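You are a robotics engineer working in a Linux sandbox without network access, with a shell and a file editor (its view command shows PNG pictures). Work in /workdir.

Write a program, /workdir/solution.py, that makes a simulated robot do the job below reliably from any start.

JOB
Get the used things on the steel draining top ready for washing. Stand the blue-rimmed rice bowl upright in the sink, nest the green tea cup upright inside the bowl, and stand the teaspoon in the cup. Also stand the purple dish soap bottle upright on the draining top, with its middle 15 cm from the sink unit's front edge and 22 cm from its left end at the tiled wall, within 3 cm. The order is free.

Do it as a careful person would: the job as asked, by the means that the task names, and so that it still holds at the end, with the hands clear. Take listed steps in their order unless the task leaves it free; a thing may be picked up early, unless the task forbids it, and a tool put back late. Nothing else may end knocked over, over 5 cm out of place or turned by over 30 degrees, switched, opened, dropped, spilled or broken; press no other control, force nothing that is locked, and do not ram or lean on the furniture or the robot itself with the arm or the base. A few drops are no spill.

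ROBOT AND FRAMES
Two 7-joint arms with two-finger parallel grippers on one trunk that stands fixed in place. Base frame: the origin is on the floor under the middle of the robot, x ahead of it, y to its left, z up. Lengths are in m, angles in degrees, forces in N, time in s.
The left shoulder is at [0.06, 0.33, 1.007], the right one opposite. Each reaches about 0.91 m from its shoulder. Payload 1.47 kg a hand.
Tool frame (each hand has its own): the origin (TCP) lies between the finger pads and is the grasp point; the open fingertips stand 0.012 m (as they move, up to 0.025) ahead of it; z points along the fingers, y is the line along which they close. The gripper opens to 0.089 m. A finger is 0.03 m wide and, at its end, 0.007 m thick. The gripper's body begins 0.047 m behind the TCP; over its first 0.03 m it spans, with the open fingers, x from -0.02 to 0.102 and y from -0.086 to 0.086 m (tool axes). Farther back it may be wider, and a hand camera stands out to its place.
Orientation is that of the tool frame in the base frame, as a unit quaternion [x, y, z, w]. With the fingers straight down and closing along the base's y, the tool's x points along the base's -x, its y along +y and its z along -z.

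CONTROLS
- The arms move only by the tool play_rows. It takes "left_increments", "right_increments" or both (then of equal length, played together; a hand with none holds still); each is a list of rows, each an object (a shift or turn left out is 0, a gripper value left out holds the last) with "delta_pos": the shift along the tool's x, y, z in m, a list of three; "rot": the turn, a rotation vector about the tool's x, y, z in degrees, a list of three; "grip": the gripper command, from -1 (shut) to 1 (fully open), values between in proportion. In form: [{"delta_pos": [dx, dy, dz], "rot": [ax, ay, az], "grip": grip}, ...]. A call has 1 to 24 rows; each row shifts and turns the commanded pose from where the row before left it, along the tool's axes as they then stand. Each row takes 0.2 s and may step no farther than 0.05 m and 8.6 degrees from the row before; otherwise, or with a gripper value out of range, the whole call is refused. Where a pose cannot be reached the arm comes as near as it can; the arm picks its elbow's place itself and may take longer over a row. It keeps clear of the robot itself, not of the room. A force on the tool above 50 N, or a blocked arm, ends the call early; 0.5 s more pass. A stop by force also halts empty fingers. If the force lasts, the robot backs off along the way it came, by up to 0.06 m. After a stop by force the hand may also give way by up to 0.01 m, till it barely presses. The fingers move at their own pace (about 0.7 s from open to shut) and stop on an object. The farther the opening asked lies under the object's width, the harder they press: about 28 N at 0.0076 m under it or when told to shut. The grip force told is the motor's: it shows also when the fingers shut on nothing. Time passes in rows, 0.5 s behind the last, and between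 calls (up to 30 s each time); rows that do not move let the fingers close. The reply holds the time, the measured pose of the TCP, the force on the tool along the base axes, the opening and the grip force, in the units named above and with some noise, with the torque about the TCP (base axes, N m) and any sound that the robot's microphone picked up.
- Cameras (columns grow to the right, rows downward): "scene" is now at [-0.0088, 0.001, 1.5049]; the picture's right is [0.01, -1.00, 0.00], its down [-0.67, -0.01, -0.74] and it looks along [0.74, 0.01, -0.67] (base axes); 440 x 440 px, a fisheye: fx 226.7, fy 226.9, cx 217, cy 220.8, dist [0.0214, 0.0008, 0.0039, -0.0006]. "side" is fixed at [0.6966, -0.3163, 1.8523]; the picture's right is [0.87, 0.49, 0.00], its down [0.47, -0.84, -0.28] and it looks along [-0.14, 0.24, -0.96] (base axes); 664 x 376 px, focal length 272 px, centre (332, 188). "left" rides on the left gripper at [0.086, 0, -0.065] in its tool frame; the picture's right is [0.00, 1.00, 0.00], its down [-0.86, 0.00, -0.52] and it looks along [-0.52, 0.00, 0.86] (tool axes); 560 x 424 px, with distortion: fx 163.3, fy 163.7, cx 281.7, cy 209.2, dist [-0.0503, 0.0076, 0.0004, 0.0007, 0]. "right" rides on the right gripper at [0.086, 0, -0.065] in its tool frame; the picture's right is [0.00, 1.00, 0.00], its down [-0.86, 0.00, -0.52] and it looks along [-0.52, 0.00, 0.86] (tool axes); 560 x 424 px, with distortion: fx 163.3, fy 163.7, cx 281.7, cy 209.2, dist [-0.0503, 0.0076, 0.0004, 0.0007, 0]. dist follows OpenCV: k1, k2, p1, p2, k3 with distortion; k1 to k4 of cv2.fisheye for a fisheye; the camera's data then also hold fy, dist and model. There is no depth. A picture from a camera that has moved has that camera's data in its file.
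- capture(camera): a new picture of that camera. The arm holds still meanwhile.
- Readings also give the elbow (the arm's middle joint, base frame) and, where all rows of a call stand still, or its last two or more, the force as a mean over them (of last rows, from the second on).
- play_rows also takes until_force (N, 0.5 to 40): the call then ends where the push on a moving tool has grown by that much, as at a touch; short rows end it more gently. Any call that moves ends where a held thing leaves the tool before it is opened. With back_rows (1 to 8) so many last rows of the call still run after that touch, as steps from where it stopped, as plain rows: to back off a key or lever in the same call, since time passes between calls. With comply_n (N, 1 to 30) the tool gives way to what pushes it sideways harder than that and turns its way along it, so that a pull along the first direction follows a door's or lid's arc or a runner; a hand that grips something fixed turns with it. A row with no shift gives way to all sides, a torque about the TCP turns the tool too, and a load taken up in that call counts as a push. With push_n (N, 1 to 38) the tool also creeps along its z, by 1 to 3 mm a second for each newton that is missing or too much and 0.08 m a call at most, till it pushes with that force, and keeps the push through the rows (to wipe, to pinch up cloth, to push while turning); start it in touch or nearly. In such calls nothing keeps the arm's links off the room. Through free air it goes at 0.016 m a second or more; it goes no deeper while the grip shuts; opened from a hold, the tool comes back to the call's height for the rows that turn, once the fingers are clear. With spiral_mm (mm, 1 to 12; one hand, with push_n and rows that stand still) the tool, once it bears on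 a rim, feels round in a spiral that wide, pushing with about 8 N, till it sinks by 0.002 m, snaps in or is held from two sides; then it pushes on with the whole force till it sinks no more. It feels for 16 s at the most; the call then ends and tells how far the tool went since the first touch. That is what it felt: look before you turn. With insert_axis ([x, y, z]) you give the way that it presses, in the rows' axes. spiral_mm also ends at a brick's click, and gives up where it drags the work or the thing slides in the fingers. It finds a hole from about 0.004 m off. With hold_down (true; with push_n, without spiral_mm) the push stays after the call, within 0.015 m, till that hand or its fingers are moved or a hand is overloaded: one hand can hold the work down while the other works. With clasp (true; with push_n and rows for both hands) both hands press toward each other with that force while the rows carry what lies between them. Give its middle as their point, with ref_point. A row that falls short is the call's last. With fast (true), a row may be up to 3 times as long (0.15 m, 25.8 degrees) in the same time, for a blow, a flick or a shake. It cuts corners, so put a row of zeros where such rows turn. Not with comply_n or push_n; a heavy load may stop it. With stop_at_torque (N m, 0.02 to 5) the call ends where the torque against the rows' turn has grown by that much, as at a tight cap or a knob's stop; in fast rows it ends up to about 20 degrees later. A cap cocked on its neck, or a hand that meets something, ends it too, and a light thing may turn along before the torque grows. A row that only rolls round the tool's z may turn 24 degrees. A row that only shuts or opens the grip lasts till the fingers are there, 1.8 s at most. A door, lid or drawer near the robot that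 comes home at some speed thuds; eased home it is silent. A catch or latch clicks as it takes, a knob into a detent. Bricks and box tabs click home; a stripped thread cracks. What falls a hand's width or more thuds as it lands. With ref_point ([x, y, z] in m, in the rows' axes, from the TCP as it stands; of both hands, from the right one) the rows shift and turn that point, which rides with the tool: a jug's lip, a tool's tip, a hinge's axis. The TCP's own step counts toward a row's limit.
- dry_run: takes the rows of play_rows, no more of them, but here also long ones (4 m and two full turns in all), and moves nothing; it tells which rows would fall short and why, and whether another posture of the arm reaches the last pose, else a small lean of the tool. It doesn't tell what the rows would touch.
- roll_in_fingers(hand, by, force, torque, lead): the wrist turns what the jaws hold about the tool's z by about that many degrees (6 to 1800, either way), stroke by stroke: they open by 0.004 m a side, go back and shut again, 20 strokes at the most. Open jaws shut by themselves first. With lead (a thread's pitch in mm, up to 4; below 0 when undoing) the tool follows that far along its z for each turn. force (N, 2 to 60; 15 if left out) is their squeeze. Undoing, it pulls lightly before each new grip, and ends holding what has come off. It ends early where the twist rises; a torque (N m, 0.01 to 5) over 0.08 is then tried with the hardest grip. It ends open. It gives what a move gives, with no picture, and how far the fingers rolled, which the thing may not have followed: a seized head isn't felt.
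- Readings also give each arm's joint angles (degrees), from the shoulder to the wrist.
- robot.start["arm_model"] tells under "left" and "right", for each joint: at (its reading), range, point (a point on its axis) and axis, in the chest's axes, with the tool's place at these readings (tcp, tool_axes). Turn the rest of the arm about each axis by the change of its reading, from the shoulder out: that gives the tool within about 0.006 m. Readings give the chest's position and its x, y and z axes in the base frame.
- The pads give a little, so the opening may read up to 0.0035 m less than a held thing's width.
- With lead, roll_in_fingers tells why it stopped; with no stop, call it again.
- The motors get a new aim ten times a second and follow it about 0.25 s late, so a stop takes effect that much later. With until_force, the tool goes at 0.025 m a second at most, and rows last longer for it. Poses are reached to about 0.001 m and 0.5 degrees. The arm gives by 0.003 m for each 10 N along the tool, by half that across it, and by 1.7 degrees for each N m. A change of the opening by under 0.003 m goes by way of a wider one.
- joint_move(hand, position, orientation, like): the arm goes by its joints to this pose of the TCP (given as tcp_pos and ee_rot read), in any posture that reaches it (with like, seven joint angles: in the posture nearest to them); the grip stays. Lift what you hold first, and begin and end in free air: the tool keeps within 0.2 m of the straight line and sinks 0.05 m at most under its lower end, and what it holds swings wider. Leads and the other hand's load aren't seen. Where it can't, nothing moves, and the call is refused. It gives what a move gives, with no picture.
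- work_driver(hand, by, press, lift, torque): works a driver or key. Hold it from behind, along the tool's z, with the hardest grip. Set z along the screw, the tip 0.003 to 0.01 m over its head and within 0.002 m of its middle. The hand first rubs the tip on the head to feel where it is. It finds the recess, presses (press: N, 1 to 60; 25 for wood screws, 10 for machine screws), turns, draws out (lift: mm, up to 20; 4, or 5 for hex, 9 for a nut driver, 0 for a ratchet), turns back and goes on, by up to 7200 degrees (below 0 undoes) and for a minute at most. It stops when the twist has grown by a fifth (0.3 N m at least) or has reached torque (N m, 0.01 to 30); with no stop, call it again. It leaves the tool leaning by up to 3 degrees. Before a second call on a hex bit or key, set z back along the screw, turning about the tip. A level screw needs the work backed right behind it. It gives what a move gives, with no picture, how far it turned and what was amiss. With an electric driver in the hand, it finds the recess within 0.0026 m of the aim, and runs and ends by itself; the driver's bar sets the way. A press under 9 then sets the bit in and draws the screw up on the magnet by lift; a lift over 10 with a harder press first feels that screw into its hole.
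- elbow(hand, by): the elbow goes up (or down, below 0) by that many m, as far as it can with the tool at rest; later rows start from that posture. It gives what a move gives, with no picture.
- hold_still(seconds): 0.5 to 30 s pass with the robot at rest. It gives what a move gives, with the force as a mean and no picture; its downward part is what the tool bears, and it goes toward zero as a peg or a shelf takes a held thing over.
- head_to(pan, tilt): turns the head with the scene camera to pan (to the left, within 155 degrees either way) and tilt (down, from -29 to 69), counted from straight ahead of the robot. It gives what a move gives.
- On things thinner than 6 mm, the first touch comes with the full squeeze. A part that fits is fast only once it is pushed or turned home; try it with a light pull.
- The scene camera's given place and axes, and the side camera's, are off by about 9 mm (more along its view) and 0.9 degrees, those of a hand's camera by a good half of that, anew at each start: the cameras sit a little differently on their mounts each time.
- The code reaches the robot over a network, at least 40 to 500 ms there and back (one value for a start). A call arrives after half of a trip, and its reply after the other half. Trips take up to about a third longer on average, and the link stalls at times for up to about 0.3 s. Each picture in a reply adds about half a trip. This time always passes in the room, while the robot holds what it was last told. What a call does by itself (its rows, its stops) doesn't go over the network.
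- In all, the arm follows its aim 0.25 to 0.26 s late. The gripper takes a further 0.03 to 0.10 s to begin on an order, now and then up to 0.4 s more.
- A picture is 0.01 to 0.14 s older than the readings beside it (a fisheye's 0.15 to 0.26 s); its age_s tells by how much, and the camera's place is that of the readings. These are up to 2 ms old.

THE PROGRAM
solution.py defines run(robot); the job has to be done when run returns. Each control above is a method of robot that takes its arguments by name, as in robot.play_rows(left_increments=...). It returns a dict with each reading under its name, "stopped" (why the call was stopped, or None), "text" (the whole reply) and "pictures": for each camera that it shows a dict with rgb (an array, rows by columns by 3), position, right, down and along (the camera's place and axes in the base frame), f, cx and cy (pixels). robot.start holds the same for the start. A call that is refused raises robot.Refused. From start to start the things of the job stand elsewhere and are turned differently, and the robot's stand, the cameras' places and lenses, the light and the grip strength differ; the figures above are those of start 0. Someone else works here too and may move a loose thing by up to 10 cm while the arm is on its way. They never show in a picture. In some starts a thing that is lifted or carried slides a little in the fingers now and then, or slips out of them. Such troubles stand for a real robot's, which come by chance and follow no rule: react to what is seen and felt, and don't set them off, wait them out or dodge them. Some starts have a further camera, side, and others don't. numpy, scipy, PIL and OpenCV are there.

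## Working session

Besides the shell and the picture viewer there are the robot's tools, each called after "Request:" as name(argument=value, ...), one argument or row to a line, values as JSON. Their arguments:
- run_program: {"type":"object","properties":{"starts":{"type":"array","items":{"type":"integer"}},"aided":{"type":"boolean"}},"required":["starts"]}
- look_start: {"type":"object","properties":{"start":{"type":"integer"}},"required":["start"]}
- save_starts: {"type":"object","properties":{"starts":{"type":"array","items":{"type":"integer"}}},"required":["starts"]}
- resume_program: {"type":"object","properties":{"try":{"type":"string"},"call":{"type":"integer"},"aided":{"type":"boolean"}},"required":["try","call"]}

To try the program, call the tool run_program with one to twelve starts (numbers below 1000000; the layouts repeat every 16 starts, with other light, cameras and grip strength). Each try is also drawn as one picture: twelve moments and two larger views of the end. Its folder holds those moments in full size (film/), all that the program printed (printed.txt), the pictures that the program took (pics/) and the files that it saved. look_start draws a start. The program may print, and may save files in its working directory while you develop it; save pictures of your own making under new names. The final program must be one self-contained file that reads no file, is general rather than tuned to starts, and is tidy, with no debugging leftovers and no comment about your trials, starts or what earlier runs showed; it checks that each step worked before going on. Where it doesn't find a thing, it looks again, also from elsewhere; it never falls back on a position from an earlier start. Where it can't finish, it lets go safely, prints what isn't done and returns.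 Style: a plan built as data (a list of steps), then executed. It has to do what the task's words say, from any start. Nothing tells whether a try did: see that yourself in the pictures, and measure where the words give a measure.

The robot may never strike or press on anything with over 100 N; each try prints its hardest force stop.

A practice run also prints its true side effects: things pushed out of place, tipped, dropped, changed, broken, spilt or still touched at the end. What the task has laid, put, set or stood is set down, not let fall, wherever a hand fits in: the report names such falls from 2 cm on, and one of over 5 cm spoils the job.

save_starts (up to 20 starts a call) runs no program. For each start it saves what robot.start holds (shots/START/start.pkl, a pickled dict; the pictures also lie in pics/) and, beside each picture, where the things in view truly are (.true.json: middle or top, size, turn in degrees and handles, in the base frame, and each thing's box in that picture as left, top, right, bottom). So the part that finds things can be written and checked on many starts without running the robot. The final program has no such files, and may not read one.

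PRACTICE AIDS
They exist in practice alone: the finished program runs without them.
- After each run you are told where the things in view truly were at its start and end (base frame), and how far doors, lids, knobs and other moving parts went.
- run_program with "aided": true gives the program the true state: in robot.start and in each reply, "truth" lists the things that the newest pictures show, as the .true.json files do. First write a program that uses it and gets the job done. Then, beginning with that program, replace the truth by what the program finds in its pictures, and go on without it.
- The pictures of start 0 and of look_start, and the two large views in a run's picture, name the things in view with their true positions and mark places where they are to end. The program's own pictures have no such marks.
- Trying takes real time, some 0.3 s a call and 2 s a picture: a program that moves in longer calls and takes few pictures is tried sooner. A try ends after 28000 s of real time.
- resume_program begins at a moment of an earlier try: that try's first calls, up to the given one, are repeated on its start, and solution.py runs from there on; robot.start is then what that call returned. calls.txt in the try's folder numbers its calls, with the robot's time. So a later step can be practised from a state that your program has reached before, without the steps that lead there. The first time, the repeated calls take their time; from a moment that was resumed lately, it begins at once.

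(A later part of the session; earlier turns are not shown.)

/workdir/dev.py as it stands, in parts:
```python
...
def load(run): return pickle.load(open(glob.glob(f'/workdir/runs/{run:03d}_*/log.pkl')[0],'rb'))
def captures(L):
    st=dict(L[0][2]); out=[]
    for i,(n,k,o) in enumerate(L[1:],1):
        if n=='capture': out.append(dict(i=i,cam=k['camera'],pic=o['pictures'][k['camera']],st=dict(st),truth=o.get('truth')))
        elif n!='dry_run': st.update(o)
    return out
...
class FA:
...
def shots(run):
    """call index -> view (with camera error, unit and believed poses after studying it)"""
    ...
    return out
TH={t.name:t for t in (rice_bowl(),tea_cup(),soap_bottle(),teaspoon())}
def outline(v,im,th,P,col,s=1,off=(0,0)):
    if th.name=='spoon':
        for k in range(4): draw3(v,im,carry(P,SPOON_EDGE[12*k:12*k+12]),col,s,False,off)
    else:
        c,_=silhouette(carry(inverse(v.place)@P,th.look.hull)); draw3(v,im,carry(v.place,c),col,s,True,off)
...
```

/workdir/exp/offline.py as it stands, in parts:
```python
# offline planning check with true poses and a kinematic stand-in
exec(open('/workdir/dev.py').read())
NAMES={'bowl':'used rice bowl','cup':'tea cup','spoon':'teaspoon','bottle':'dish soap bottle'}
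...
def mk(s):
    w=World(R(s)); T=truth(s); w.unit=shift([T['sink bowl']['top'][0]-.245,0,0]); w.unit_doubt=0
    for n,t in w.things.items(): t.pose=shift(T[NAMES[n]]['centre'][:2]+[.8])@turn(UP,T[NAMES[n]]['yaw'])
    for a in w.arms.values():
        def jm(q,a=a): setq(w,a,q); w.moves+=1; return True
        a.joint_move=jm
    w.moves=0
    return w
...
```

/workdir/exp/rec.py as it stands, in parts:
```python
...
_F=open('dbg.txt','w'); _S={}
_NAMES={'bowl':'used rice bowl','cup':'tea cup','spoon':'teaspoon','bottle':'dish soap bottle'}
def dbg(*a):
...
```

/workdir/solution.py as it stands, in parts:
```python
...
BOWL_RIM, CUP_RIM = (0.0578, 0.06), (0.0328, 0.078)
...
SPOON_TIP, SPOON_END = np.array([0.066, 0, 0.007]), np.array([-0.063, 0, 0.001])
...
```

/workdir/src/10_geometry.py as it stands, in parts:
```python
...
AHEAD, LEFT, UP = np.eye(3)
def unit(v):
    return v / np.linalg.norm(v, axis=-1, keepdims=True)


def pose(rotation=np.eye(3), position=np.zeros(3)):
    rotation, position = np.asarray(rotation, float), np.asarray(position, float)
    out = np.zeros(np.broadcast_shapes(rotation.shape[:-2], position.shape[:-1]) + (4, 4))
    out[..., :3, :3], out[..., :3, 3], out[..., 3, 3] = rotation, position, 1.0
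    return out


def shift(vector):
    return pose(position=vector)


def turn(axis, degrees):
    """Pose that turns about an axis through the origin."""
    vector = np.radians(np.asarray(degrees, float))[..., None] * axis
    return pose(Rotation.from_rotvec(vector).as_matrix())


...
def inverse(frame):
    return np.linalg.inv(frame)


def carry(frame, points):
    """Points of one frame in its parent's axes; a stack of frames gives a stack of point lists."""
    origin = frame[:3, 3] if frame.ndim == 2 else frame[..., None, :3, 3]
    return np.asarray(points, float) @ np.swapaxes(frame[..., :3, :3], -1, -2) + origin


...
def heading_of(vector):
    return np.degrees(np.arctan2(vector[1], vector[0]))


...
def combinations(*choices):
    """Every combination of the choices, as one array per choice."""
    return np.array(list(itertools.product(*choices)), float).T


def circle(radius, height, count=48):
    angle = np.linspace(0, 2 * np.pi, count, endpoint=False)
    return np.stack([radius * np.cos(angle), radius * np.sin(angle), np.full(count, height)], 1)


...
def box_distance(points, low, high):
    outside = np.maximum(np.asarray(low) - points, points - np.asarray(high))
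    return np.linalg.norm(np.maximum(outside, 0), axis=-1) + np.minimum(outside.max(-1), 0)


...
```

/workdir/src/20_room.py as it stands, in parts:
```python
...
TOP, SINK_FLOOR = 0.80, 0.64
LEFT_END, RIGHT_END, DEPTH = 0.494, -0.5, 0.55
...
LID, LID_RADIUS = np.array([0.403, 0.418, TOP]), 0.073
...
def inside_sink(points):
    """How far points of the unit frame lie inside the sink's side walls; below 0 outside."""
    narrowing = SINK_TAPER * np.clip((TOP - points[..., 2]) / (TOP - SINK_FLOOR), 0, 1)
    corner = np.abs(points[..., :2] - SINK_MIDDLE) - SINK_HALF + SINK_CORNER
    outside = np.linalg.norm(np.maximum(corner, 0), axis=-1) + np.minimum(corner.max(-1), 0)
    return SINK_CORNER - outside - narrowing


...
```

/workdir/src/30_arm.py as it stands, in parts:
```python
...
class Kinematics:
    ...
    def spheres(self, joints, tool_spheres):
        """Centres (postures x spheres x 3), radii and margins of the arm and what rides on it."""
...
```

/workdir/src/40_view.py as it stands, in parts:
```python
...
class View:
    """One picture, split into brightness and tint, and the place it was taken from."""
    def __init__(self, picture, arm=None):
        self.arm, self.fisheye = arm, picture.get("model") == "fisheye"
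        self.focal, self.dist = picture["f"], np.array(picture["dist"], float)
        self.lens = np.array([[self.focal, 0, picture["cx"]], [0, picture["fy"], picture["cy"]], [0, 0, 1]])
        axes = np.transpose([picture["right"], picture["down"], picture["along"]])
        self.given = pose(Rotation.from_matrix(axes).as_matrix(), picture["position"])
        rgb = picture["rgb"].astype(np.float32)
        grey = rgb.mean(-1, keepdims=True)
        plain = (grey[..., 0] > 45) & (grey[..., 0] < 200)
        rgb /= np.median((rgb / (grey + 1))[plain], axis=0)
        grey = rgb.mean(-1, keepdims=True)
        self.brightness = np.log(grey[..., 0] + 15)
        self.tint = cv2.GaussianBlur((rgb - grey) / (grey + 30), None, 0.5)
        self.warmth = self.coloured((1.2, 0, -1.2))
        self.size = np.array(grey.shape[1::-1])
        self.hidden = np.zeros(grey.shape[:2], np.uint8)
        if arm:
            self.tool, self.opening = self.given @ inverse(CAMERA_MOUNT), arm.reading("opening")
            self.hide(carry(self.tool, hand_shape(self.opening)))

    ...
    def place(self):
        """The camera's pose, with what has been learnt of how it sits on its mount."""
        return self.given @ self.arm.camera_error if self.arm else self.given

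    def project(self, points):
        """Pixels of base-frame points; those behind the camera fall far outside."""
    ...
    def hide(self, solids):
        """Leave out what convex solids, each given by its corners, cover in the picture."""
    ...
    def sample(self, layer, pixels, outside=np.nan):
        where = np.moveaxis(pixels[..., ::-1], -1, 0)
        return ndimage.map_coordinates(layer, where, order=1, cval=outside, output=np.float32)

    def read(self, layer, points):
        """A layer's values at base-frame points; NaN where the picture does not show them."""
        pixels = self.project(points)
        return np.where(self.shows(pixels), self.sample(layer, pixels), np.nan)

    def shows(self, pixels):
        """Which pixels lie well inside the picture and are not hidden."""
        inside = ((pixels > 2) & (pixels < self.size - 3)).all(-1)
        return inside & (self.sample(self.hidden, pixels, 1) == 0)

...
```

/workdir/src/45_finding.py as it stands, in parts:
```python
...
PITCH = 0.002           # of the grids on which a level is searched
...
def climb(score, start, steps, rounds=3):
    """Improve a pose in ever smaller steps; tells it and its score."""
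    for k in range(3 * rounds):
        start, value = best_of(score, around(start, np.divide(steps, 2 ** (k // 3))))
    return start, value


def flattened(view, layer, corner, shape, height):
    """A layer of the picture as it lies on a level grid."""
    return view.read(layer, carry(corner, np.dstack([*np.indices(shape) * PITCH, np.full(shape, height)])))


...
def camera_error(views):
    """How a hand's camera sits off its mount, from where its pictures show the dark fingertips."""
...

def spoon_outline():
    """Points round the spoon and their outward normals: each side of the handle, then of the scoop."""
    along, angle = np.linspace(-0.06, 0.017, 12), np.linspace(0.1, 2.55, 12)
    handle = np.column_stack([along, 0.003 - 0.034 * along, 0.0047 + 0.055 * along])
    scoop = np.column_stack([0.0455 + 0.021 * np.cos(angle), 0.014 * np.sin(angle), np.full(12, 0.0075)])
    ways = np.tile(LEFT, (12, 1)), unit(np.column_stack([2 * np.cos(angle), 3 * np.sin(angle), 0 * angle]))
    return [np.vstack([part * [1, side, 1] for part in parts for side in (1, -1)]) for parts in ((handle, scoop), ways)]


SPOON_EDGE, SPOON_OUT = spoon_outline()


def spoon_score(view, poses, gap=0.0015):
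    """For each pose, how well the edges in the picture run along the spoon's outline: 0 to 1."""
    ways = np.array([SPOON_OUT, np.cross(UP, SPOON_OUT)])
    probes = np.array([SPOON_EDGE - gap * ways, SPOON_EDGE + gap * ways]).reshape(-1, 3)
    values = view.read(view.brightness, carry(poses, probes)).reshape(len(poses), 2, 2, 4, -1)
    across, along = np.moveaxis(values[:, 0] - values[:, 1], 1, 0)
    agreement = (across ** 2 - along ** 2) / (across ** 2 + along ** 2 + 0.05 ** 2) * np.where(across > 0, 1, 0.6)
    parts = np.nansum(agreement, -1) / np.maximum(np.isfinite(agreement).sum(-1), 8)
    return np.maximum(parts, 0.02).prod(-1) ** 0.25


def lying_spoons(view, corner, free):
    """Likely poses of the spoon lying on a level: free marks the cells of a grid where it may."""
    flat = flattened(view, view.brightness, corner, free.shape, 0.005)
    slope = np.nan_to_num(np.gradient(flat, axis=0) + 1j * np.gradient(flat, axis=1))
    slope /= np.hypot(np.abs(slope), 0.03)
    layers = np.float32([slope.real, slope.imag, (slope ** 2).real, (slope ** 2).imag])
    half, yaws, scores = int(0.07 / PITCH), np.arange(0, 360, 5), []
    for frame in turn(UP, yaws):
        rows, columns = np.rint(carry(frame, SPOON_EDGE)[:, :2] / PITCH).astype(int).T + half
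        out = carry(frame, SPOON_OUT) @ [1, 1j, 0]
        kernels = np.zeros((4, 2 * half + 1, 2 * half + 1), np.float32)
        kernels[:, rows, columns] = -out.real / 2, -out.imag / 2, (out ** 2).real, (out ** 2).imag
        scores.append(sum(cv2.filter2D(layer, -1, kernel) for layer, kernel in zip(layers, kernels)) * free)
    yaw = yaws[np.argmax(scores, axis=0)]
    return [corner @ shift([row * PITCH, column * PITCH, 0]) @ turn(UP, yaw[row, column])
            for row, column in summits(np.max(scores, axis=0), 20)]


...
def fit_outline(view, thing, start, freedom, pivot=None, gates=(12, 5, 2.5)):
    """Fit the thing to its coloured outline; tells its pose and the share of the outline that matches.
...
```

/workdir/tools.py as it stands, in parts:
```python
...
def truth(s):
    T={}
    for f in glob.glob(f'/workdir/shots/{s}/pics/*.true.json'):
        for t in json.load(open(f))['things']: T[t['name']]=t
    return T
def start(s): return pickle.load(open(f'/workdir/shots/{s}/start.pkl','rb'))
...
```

View /workdir/pics/t.png

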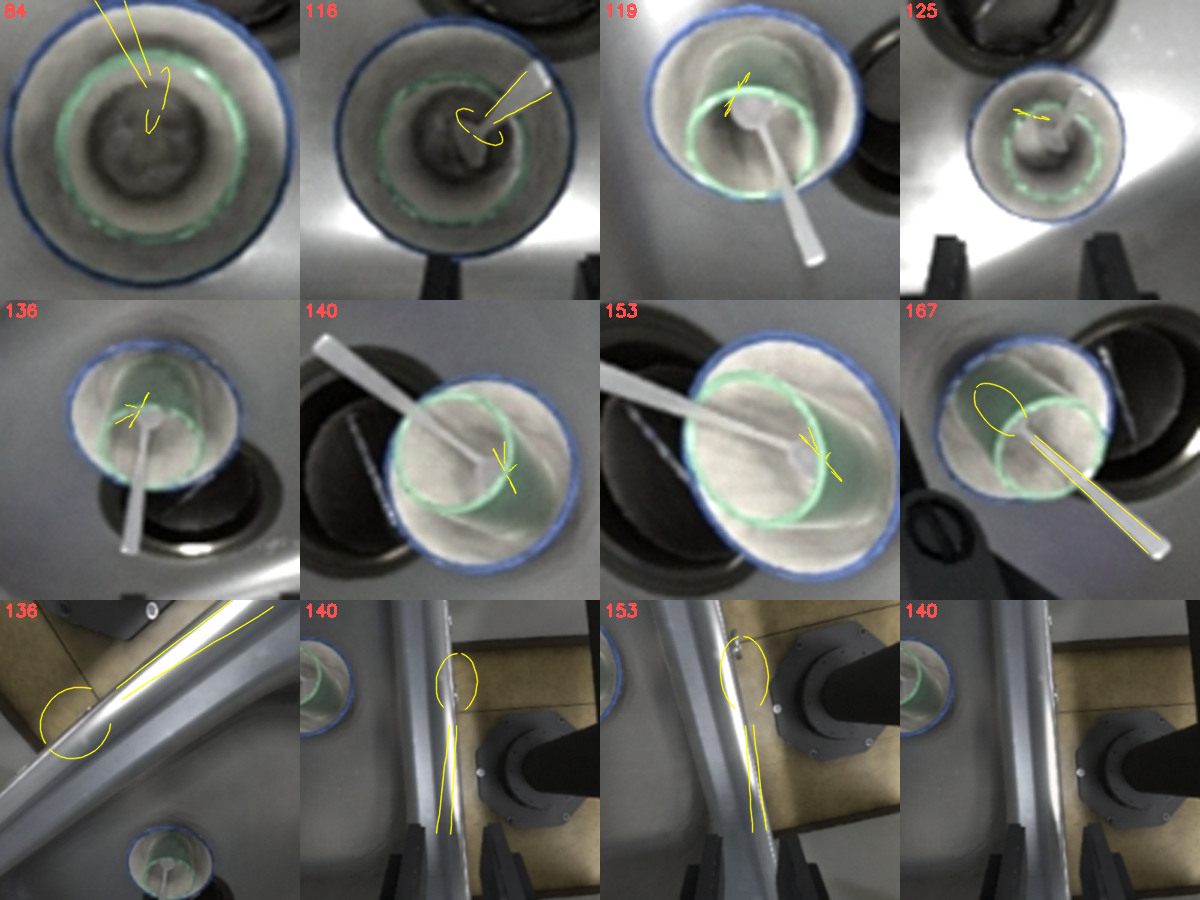

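```bash
cd /workdir; python - <<'E'
p='src/45_finding.py'; s=open(p).read()
a=s.index("def spoon_outline"); b=s.index("def lying_spoons")
s=s[:a]+'''def spoon_outline():
    """Points round the spoon and their outward normals, in five parts: sides of handle and scoop, and ends."""
    def scoop(angle):
        return np.column_stack([0.0455 + 0.021 * np.cos(angle), 0.014 * np.sin(angle), 0.0075 + 0 * angle,
                                unit(np.column_stack([2 * np.cos(angle), 3 * np.sin(angle), 0 * angle]))])

    handle = np.linspace((-0.06, 0.005, 0.0014, *LEFT), (0.017, 0.0024, 0.0056, *LEFT), 12)
    end = np.linspace((-0.0635, -0.003, 0.001, *-AHEAD), (-0.0635, 0.003, 0.001, *-AHEAD), 4)
    sides = [part * np.tile([1, side, 1], 2) for part in (handle, scoop(np.linspace(0.7, 2.55, 12))) for side in (1, -1)]
    return np.hsplit(np.vstack(sides + [scoop(np.linspace(-0.55, 0.55, 8)), end]), 2)


SPOON_EDGE, SPOON_OUT = spoon_outline()


def edge_agreement(view, layer, points, outward, along):
    """How clearly a layer falls outward across an edge at these points: -1 to 1, NaN where hidden."""
    pixels = view.project(points)
    tangent = unit(view.project(points + 0.001 * along) - pixels + 1e-9)
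    normal = tangent[..., ::-1] * [1, -1]
    normal *= np.sign(((view.project(points + 0.001 * outward) - pixels) * normal).sum(-1, keepdims=True))
    gap = 0.8 + 0.0007 * view.focal / np.linalg.norm(points - view.place[:3, 3], axis=-1, keepdims=True)
    fall, drift = (view.sample(layer, pixels - gap * way) - view.sample(layer, pixels + gap * way)
                   for way in (normal, tangent))
    clearness = np.maximum(fall ** 2 - drift ** 2, 0) / (fall ** 2 + drift ** 2 + 0.05 ** 2)
    return np.where(view.shows(pixels), np.sign(fall) * clearness, np.nan)


def spoon_parts(view, poses):
    """For each pose and part of the spoon, how well the edges in the picture run along it: 0 to 1."""
    outward = SPOON_OUT @ np.swapaxes(poses[:, :3, :3], 1, 2)
    along = np.cross(poses[:, None, :3, 2], outward)
    agreement = edge_agreement(view, view.brightness, carry(poses, SPOON_EDGE), outward, along)
    agreement = np.maximum(agreement, -0.6 * agreement).reshape(len(poses), 5, -1)
    return np.nansum(agreement, -1) / np.maximum(np.isfinite(agreement).sum(-1), 8)


def spoon_score(view, poses):
    return np.maximum(spoon_parts(view, poses), 0.02).prod(-1) ** 0.2


def standing_spoon(view, cup):
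    """The spoon's likeliest pose leaning in the cup, by its pale handle, and how well the picture shows that."""
    turned, out, aside, width = combinations(range(0, 360, 3), np.arange(-4, 3) * 0.004, (-0.008, 0, 0.008), (1, 0.5))
    tips = np.column_stack([out, aside, 0 * out + CUP_FLOOR])
    down = unit(tips - [CUP_RIM[0] - 0.005, 0, CUP_RIM[1]])
    side = unit(np.cross(UP, down))
    poses = cup @ turn(UP, turned) @ pose(np.stack([down, side, np.cross(down, side)], -1), tips) @ shift(-SPOON_TIP)
    handle = carry(poses, SPOON_EDGE[:9] * [1, 0, 1])
    along = poses[:, None, :3, 0]
    across = np.cross(along, unit(handle - view.place[:3, 3]))
    paleness = view.brightness - 3 * np.abs(view.warmth)
    sides = [edge_agreement(view, paleness, handle + way * width[:, None, None] * SPOON_EDGE[:9, 1:2], way, along)
             for way in (unit(across), -unit(across))]
    scores = np.nan_to_num(np.minimum(*sides)).mean(-1) * (np.linalg.norm(across[:, 4], axis=-1) > 0.25)
    return poses[np.argmax(scores)], scores.max()


'''+s[b:]
open(p,'w').write(s)
E
sed -i 's/for k in range(4): draw3/for k in range(4): draw3/' dev.py
cat > /tmp/t5.py <<'E'
exec(open('/workdir/dev.py').read())
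S=shots(7)
for i in (57,61,84,116,119,125,136,140,149,153,162,167):
    v=S[i]; P=shift(np.subtract(v.truth['tea cup']['centre'],[0,0,.039])); P,_=fit_outline(v,TH['cup'],P,[.05,.05,0,0,0,0])
    t0=time.time(); F,s=standing_spoon(v,P); print(i,'%.2f'%s,(1000*(F[:3,3]-[.525,-.123,.713])).round(),'%.1fs'%(time.time()-t0))
cells=np.dstack([*np.indices((290,540))*PITCH,np.zeros((290,540))])+[-.04,-.54,0]
on_top=(inside_sink(cells+TOP*UP)<.01)&(box_distance(cells,(0,RIGHT_END,0),(.48,LEFT_END,0))<=0)
def test(tag,v,U,T):
    t0=time.time()
    sol=[carry(shift(np.subtract(T[n]['centre'],[0,0,h])),TH[k].spheres[:,:3]) for n,k,h in (('used rice bowl','bowl',.031),('tea cup','cup',.039)) if n in T]
    b=copy.copy(v).hide(sol+[carry(U,circle(LID_RADIUS,.005)+LID)])
    fits=[climb(lambda p:spoon_score(b,p),x,[.001,.001,0,0,0,1.5],2) for lev,fr in ((TOP,on_top),(SINK_FLOOR,inside_sink(cells+SINK_FLOOR*UP)>0)) for x in lying_spoons(b,U@shift(cells[0,0]+lev*UP),fr)]
    c=np.array(T['teaspoon']['centre']) if 'teaspoon' in T else np.zeros(3)
    tr=[f for f in fits if np.linalg.norm(f[0][:3,3]-c)<.02]; fa=max([f for f in fits if np.linalg.norm(f[0][:3,3]-c)>=.07],key=lambda f:f[1])
    tr=max(tr,key=lambda f:f[1]) if tr else None
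    print(tag,'d%.2f'%np.linalg.norm(c-v.place[:3,3]),'true',tr and ('%.2f'%tr[1],(1000*(tr[0][:2,3]-c[:2])).round().tolist(),round((heading_of(tr[0][:3,0])-T['teaspoon']['yaw']+180)%360-180)),'false %.2f'%fa[1],carry(inverse(U),fa[0][:3,3]).round(2),'%.1fs'%(time.time()-t0),flush=True)
if sys.argv[1]=='a':
  for i in (5,12,16,19,23,30,57,87,92,122,128,133,136,140,149,153,162): test(i,S[i],S[i].unit,S[i].truth)
else:
  for s in range(16):
    st=start(s); a=FA('left'); a.st=st; v=View(st['pictures']['left'],a); a.camera_error=camera_error([v]); T=truth(s); test('s%d'%s,v,shift([T['sink bowl']['top'][0]-.245,0,0]),T)
E
(OMP_NUM_THREADS=1 python /tmp/t5.py a > /tmp/o1.txt 2>&1 & OMP_NUM_THREADS=1 python /tmp/t5.py b | tail -16 > /tmp/o2.txt 2>&1; wait); cat /tmp/o1.txt /tmp/o2.txt
```

```text
57 0.10 [128. 371. 155.] 0.1s
61 0.08 [129. 406. 147.] 0.1s
84 0.16 [ 7.  1. -2.] 0.1s
116 0.52 [ 5. -6.  4.] 0.1s
119 0.74 [  5. -10.   3.] 0.1s
125 0.18 [11. 31. -2.] 0.1s
136 0.75 [ 4. -2. -5.] 0.1s
140 0.76 [ 0.  3. -5.] 0.1s
149 0.77 [ 7. -1.  0.] 0.1s
153 0.81 [ 7. -2.  3.] 0.1s
162 0.64 [-47.  17.   3.] 0.1s
167 0.83 [-2. -2. -5.] 0.1s
5 d0.60 true ('0.93', [-2.0, 7.0], 0) false 0.56 [ 0.4  -0.32  0.64] 5.4s
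12 d0.39 true None false 0.65 [ 0.22 -0.39  0.64] 5.5s
16 d0.29 true ('0.93', [-4.0, -1.0], 0) false 0.72 [ 0.22 -0.41  0.64] 5.7s
19 d0.30 true ('0.97', [-3.0, -3.0], 0) false 0.54 [0.1  0.47 0.8 ] 5.5s
23 d0.18 true ('0.41', [-4.0, -2.0], 0) false 0.49 [ 0.05 -0.05  0.8 ] 5.4s
30 d0.17 true ('0.81', [-3.0, -0.0], 0) false 0.69 [0.01 0.26 0.8 ] 5.9s
57 d0.27 true None false 0.61 [ 0.25 -0.42  0.8 ] 6.1s
87 d0.21 true ('0.84', [-1.0, -2.0], -1) false 0.44 [0.15 0.47 0.8 ] 6.0s
92 d0.19 true ('0.93', [-1.0, 3.0], 0) false 0.77 [0.02 0.21 0.8 ] 6.5s
122 d0.58 true None false 0.54 [0.09 0.47 0.8 ] 9.5s
128 d0.48 true None false 0.58 [ 0.45 -0.21  0.8 ] 7.4s
133 d0.52 true None false 0.75 [ 0.44 -0.    0.8 ] 8.5s
136 d0.33 true None false 0.78 [ 0.44 -0.02  0.8 ] 9.0s
140 d0.34 true None false 0.66 [0.  0.  0.8] 7.6s
149 d0.36 true None false 0.64 [0.44 0.02 0.8 ] 8.5s
153 d0.32 true None false 0.58 [ 0.41 -0.11  0.64] 8.7s
162 d0.34 true None false 0.67 [0.41 0.01 0.64] 11.4s
s0 d0.52 true ('0.91', [-4.0, 3.0], 0) false 0.68 [ 0.39 -0.02  0.64] 5.5s
s1 d0.47 true ('0.94', [4.0, -3.0], -1) false 0.70 [ 0.46 -0.3   0.8 ] 5.8s
s2 d0.45 true ('0.94', [-2.0, 1.0], 1) false 0.73 [ 0.35 -0.13  0.64] 4.9s
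s3 d0.40 true ('0.93', [-0.0, -1.0], 0) false 0.63 [0.01 0.24 0.8 ] 4.5s
s4 d0.52 true ('0.93', [3.0, -2.0], 0) false 0.71 [ 0.37 -0.42  0.8 ] 5.7s
s5 d0.45 true ('0.94', [-5.0, -2.0], 0) false 0.75 [0.48 0.28 0.8 ] 5.8s
s6 d0.44 true ('0.91', [2.0, 1.0], 0) false 0.81 [0.44 0.02 0.8 ] 5.2s
s7 d0.47 true ('0.94', [3.0, 5.0], 2) false 0.61 [ 0.36 -0.13  0.64] 6.6s
s8 d0.49 true ('0.92', [3.0, -3.0], 0) false 0.72 [ 0.41 -0.03  0.64] 7.1s
s9 d0.50 true ('0.94', [3.0, -4.0], 2) false 0.73 [ 0.41 -0.04  0.64] 5.8s
s10 d0.63 true ('0.93', [-7.0, 2.0], 2) false 0.65 [ 0.41 -0.35  0.64] 8.0s
s11 d0.48 true ('0.91', [-6.0, -1.0], 2) false 0.74 [0.47 0.27 0.8 ] 8.8s
s12 d0.47 true ('0.93', [-0.0, -2.0], 0) false 0.63 [ 0.36 -0.42  0.8 ] 7.2s
s13 d0.47 true ('0.84', [-3.0, -0.0], -2) false 0.70 [0.48 0.17 0.8 ] 9.5s
s14 d0.51 true ('0.96', [-1.0, 2.0], 2) false 0.70 [ 0.47 -0.3   0.8 ] 7.5s
s15 d0.48 true ('0.94', [1.0, -2.0], -1) false 0.64 [ 0.46 -0.37  0.8 ] 10.6s
```

```bash
cd /workdir; python - <<'E'
s=open('/tmp/t5.py').read()
s=s[:s.index('for i in (57')]+s[s.index('cells='):]
s=s.replace("    c=np.array(T['teaspoon']","    ALL.append((tag,b,[f for f in fits if f[1]>.5],T))\n    c=np.array(T['teaspoon']").replace("def test","ALL=[]\ndef test")
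s+='''
out=[]
for tag,b,fits,T in ALL:
    c=np.array(T['teaspoon']['centre']) if 'teaspoon' in T else np.zeros(3)
    for F,sc in fits:
        d=np.linalg.norm(F[:3,3]-c)
        if .01<d<.07 or (d<.01 and abs((heading_of(F[:3,0])-T['teaspoon']['yaw']+180)%360-180)>5): continue
        P=F[None]; o=SPOON_OUT@F[:3,:3].T; pts=carry(F,SPOON_EDGE)
        ag=edge_agreement(b,b.brightness,pts,o,np.cross(UP,o))
        out.append((tag,d<.01,sc,ag,b.read(b.brightness,pts-.002*o)-b.read(b.brightness,pts+.002*o),b.read(b.brightness,pts-.002*o)))
pickle.dump(out,open('/tmp/sp_%s.pkl'%sys.argv[1],'wb'))
'''
open('/tmp/t6.py','w').write(s)
E
(OMP_NUM_THREADS=1 python /tmp/t6.py a > /tmp/o1.txt 2>&1 & OMP_NUM_THREADS=1 python /tmp/t6.py b > /tmp/o2.txt 2>&1; wait); cat > /tmp/t7.py <<'E'
import pickle,numpy as np
D=pickle.load(open('/tmp/sp_a.pkl','rb'))+pickle.load(open('/tmp/sp_b.pkl','rb'))
best={}
for d in D:
    if d[1] and d[2]>best.get(d[0],(0,0,0))[2]: best[d[0]]=d
D=[d for d in D if not d[1]]+list(best.values())
def sc(ag,neg,pair,mn):
    a=ag.reshape(5,12); a=np.maximum(a,-neg*a)
    if pair:
        r=ag.reshape(5,12); a=a.copy()
        for k in (0,2):
            bad=r[k]*r[k+1]<0; a[k:k+2,bad]*=pair
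    p=np.maximum(np.nansum(a,-1)/np.maximum(np.isfinite(a).sum(-1),8),.02)
    return p.prod()**.2 if not mn else p.min()
for neg in (.6,.3,0):
  for pair in (0,.01):
    for mn in (0,1):
        t=sorted(sc(d[3],neg,pair,mn) for d in D if d[1]); f=sorted(sc(d[3],neg,pair,mn) for d in D if not d[1])
        print(neg,pair,mn,np.round(t[:6],2),np.round(f[::-1][:6],2))
for d in sorted(D,key=lambda d:-d[2]):
    if d[2]>.72: print(d[0],d[1],round(d[2],2),np.nanmean(d[3].reshape(5,12),1).round(2),'contrast',np.nanmedian(d[4]).round(2),'inner sd',np.nanstd(d[5][:24]).round(2))
E
python /tmp/t7.py 2>/dev/null
```

```text
0.6 0 0 [0.81 0.84 0.84 0.91 0.91 0.91] [0.81 0.78 0.77 0.75 0.75 0.74]
0.6 0 1 [0.52 0.56 0.58 0.82 0.82 0.84] [0.74 0.59 0.59 0.59 0.57 0.56]
0.6 0.01 0 [0.63 0.74 0.84 0.91 0.91 0.91] [0.78 0.76 0.75 0.75 0.74 0.72]
0.6 0.01 1 [0.29 0.54 0.56 0.82 0.82 0.84] [0.67 0.56 0.49 0.48 0.47 0.46]
0.3 0 0 [0.79 0.8  0.84 0.91 0.91 0.91] [0.8  0.78 0.76 0.75 0.74 0.72]
0.3 0 1 [0.4  0.55 0.56 0.82 0.82 0.84] [0.71 0.58 0.5  0.5  0.49 0.48]
0.3 0.01 0 [0.63 0.74 0.84 0.91 0.91 0.91] [0.78 0.75 0.75 0.75 0.74 0.72]
0.3 0.01 1 [0.29 0.54 0.55 0.82 0.82 0.84] [0.67 0.56 0.49 0.48 0.46 0.44]
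0 0 0 [0.75 0.78 0.83 0.91 0.91 0.91] [0.79 0.78 0.75 0.75 0.74 0.72]
0 0 1 [0.29 0.53 0.54 0.82 0.82 0.84] [0.67 0.56 0.49 0.48 0.46 0.44]
0 0.01 0 [0.63 0.74 0.83 0.91 0.91 0.91] [0.78 0.75 0.75 0.74 0.73 0.72]
0 0.01 1 [0.29 0.53 0.54 0.82 0.82 0.84] [0.67 0.56 0.49 0.48 0.46 0.44]
19 True 0.97 [0.96 0.96 0.97 0.99 0.95] contrast 0.64 inner sd 0.07
s14 True 0.96 [0.95 0.93 0.99 0.97 0.95] contrast 0.41 inner sd 0.11
s9 True 0.94 [0.92 0.97 0.94 0.95 0.93] contrast 0.36 inner sd 0.06
s2 True 0.94 [0.95 0.97 0.94 0.96 0.88] contrast 0.31 inner sd 0.04
s5 True 0.94 [0.96 0.95 0.93 0.95 0.9 ] contrast 0.27 inner sd 0.05
s1 True 0.94 [0.89 0.95 0.94 0.98 0.93] contrast 0.37 inner sd 0.08
s7 True 0.94 [0.9  0.94 0.98 0.93 0.94] contrast 0.4 inner sd 0.09
s15 True 0.94 [0.93 0.97 0.94 0.95 0.88] contrast 0.27 inner sd 0.04
s3 True 0.93 [0.93 0.96 0.93 0.94 0.9 ] contrast 0.46 inner sd 0.07
92 True 0.93 [0.97 0.95 0.86 0.93 0.94] contrast 0.57 inner sd 0.04
s12 True 0.93 [0.97 0.97 0.92 0.91 0.89] contrast 0.44 inner sd 0.06
5 True 0.93 [0.96 0.98 0.87 0.98 0.86] contrast 0.52 inner sd 0.05
16 True 0.93 [0.92 0.96 0.82 0.99 0.96] contrast 0.51 inner sd 0.11
s4 True 0.93 [0.91 0.9  0.95 0.97 0.91] contrast 0.24 inner sd 0.05
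s10 True 0.93 [0.93 0.89 0.92 0.97 0.91] contrast 0.37 inner sd 0.12
s8 True 0.92 [0.86 0.95 0.94 0.98 0.85] contrast 0.3 inner sd 0.07
s11 True 0.91 [0.9  0.88 0.95 0.95 0.89] contrast 0.24 inner sd 0.05
s6 True 0.91 [0.95 0.95 0.91 0.91 0.82] contrast 0.38 inner sd 0.19
s0 True 0.91 [0.93 0.93 0.97 0.84 0.86] contrast 0.33 inner sd 0.04
87 True 0.84 [ 0.97  0.96 -0.08  0.97  0.91] contrast 0.49 inner sd 0.07
s13 True 0.84 [0.94 0.93 0.89 0.96 0.49] contrast 0.3 inner sd 0.04
30 True 0.81 [0.49 0.97 0.48 0.96 0.94] contrast 0.62 inner sd 0.18
s6 False 0.81 [0.92 0.54 0.74 0.86 0.78] contrast 0.13 inner sd 0.08
136 False 0.78 [0.93 0.91 0.87 0.93 0.43] contrast 0.17 inner sd 0.1
92 False 0.77 [0.93 0.86 0.75 0.93 0.3 ] contrast 0.27 inner sd 0.12
s5 False 0.75 [ 0.99 -0.98  0.84  0.8   0.6 ] contrast 0.14 inner sd 0.19
133 False 0.75 [0.97 0.93 0.77 0.9  0.37] contrast 0.16 inner sd 0.11
136 False 0.74 [-0.97  0.91  0.85  0.89  0.45] contrast 0.07 inner sd 0.11
133 False 0.74 [0.97 0.93 0.75 0.84 0.39] contrast 0.13 inner sd 0.11
s11 False 0.74 [ 0.94 -0.98  0.85  0.78  0.61] contrast 0.16 inner sd 0.21
s2 False 0.73 [-0.81  0.79  0.76  0.91  0.9 ] contrast 0.21 inner sd 0.08
136 False 0.73 [-0.97  0.89  0.89  0.87  0.46] contrast 0.07 inner sd 0.1
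s9 False 0.73 [ 0.86 -0.92  0.81  0.84  0.51] contrast 0.09 inner sd 0.17
16 False 0.72 [-0.86  0.88  0.81  0.92  0.59] contrast 0.11 inner sd 0.21
133 False 0.72 [0.94 0.94 0.78 0.89 0.32] contrast 0.14 inner sd 0.09
s2 False 0.72 [-0.82  0.71  0.72  0.9   0.87] contrast 0.23 inner sd 0.15
```

```bash
cd /workdir; python - <<'E'
p='src/40_view.py'; s=open(p).read()
s=s.replace('''        self.tint = cv2''','''        self.detail = self.brightness - cv2.GaussianBlur(self.brightness, None, 3.5)
        self.tint = cv2''',1)
open(p,'w').write(s)
p='src/45_finding.py'; s=open(p).read()
s=s.replace("edge_agreement(view, view.brightness,","edge_agreement(view, view.detail,").replace("flattened(view, view.brightness,","flattened(view, view.detail,")
s=s.replace("np.maximum(agreement, -0.6 * agreement)","np.maximum(agreement, -0.5 * agreement)")
s=s.replace("np.arange(0, 360, 5), []","np.arange(0, 360, 6), []").replace("axis=0), 20)]","axis=0), 8)]")
open(p,'w').write(s)
E
(OMP_NUM_THREADS=1 python /tmp/t6.py a > /tmp/o1.txt 2>&1 & OMP_NUM_THREADS=1 python /tmp/t6.py b > /tmp/o2.txt 2>&1; wait); cat /tmp/o1.txt /tmp/o2.txt | cut -c1-110
```

```text
5 d0.60 true ('0.85', [-2.0, 9.0], 0) false 0.53 [ 0.09 -0.48  0.8 ] 9.5s
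12 d0.39 true None false 0.56 [ 0.02 -0.08  0.8 ] 7.3s
16 d0.29 true ('0.94', [-4.0, -1.0], -1) false 0.54 [ 0.29 -0.13  0.64] 4.9s
19 d0.30 true ('0.96', [-3.0, -3.0], 0) false 0.52 [0.02 0.18 0.8 ] 4.9s
23 d0.18 true ('0.40', [-4.0, -3.0], 0) false 0.33 [ 0.01 -0.06  0.8 ] 5.4s
30 d0.17 true ('0.84', [-3.0, -0.0], 0) false 0.61 [ 0.03 -0.07  0.8 ] 5.2s
57 d0.27 true None false 0.58 [ 0.27 -0.2   0.64] 6.3s
87 d0.21 true ('0.86', [-2.0, -2.0], 0) false 0.45 [ 0.38 -0.05  0.64] 10.6s
92 d0.19 true ('0.92', [-1.0, 2.0], 0) false 0.64 [0.02 0.25 0.8 ] 6.4s
122 d0.58 true None false 0.52 [0.09 0.47 0.8 ] 8.2s
128 d0.48 true None false 0.58 [ 0.09 -0.47  0.8 ] 5.8s
133 d0.52 true None false 0.70 [ 0.44 -0.04  0.8 ] 4.6s
136 d0.33 true None false 0.78 [ 0.44 -0.02  0.8 ] 5.4s
140 d0.34 true None false 0.53 [ 0.29 -0.17  0.64] 7.1s
149 d0.36 true None false 0.48 [ 0.33 -0.14  0.64] 5.9s
153 d0.32 true None false 0.47 [ 0.35 -0.15  0.64] 7.9s
162 d0.34 true None false 0.46 [ 0.01 -0.01  0.8 ] 9.9s
s0 d0.52 true ('0.92', [-4.0, 3.0], 0) false 0.62 [0.48 0.17 0.8 ] 10.1s
s1 d0.47 true ('0.93', [4.0, -2.0], -1) false 0.68 [ 0.46 -0.3   0.8 ] 4.4s
s2 d0.45 true ('0.92', [-2.0, 1.0], 1) false 0.65 [ 0.35 -0.13  0.64] 9.4s
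s3 d0.40 true ('0.92', [0.0, -1.0], 0) false 0.55 [ 0.47 -0.39  0.8 ] 9.2s
s4 d0.52 true ('0.91', [3.0, -2.0], 0) false 0.69 [ 0.45 -0.32  0.8 ] 6.9s
s5 d0.45 true ('0.92', [-6.0, -2.0], -1) false 0.67 [0.48 0.28 0.8 ] 6.4s
s6 d0.44 true ('0.91', [2.0, 1.0], 0) false 0.73 [0.44 0.02 0.8 ] 7.2s
s7 d0.47 true ('0.92', [4.0, 3.0], 1) false 0.57 [ 0.36 -0.13  0.64] 6.7s
s8 d0.49 true ('0.90', [3.0, -3.0], 0) false 0.69 [ 0.41 -0.03  0.64] 6.9s
s9 d0.50 true ('0.93', [4.0, -5.0], 1) false 0.72 [ 0.44 -0.3   0.8 ] 5.7s
s10 d0.63 true ('0.92', [-7.0, 2.0], 1) false 0.60 [ 0.41 -0.35  0.64] 6.2s
s11 d0.48 true ('0.90', [-5.0, -1.0], 0) false 0.62 [0.48 0.27 0.8 ] 6.0s
s12 d0.47 true ('0.91', [-0.0, -2.0], 0) false 0.69 [ 0.46 -0.31  0.8 ] 6.7s
s13 d0.47 true ('0.78', [-3.0, -1.0], -1) false 0.65 [ 0.48 -0.33  0.8 ] 6.8s
s14 d0.51 true ('0.95', [-2.0, 2.0], 1) false 0.66 [ 0.48 -0.3   0.8 ] 4.7s
s15 d0.48 true ('0.92', [1.0, -2.0], -1) false 0.61 [0.15 0.46 0.8 ] 5.9s
```

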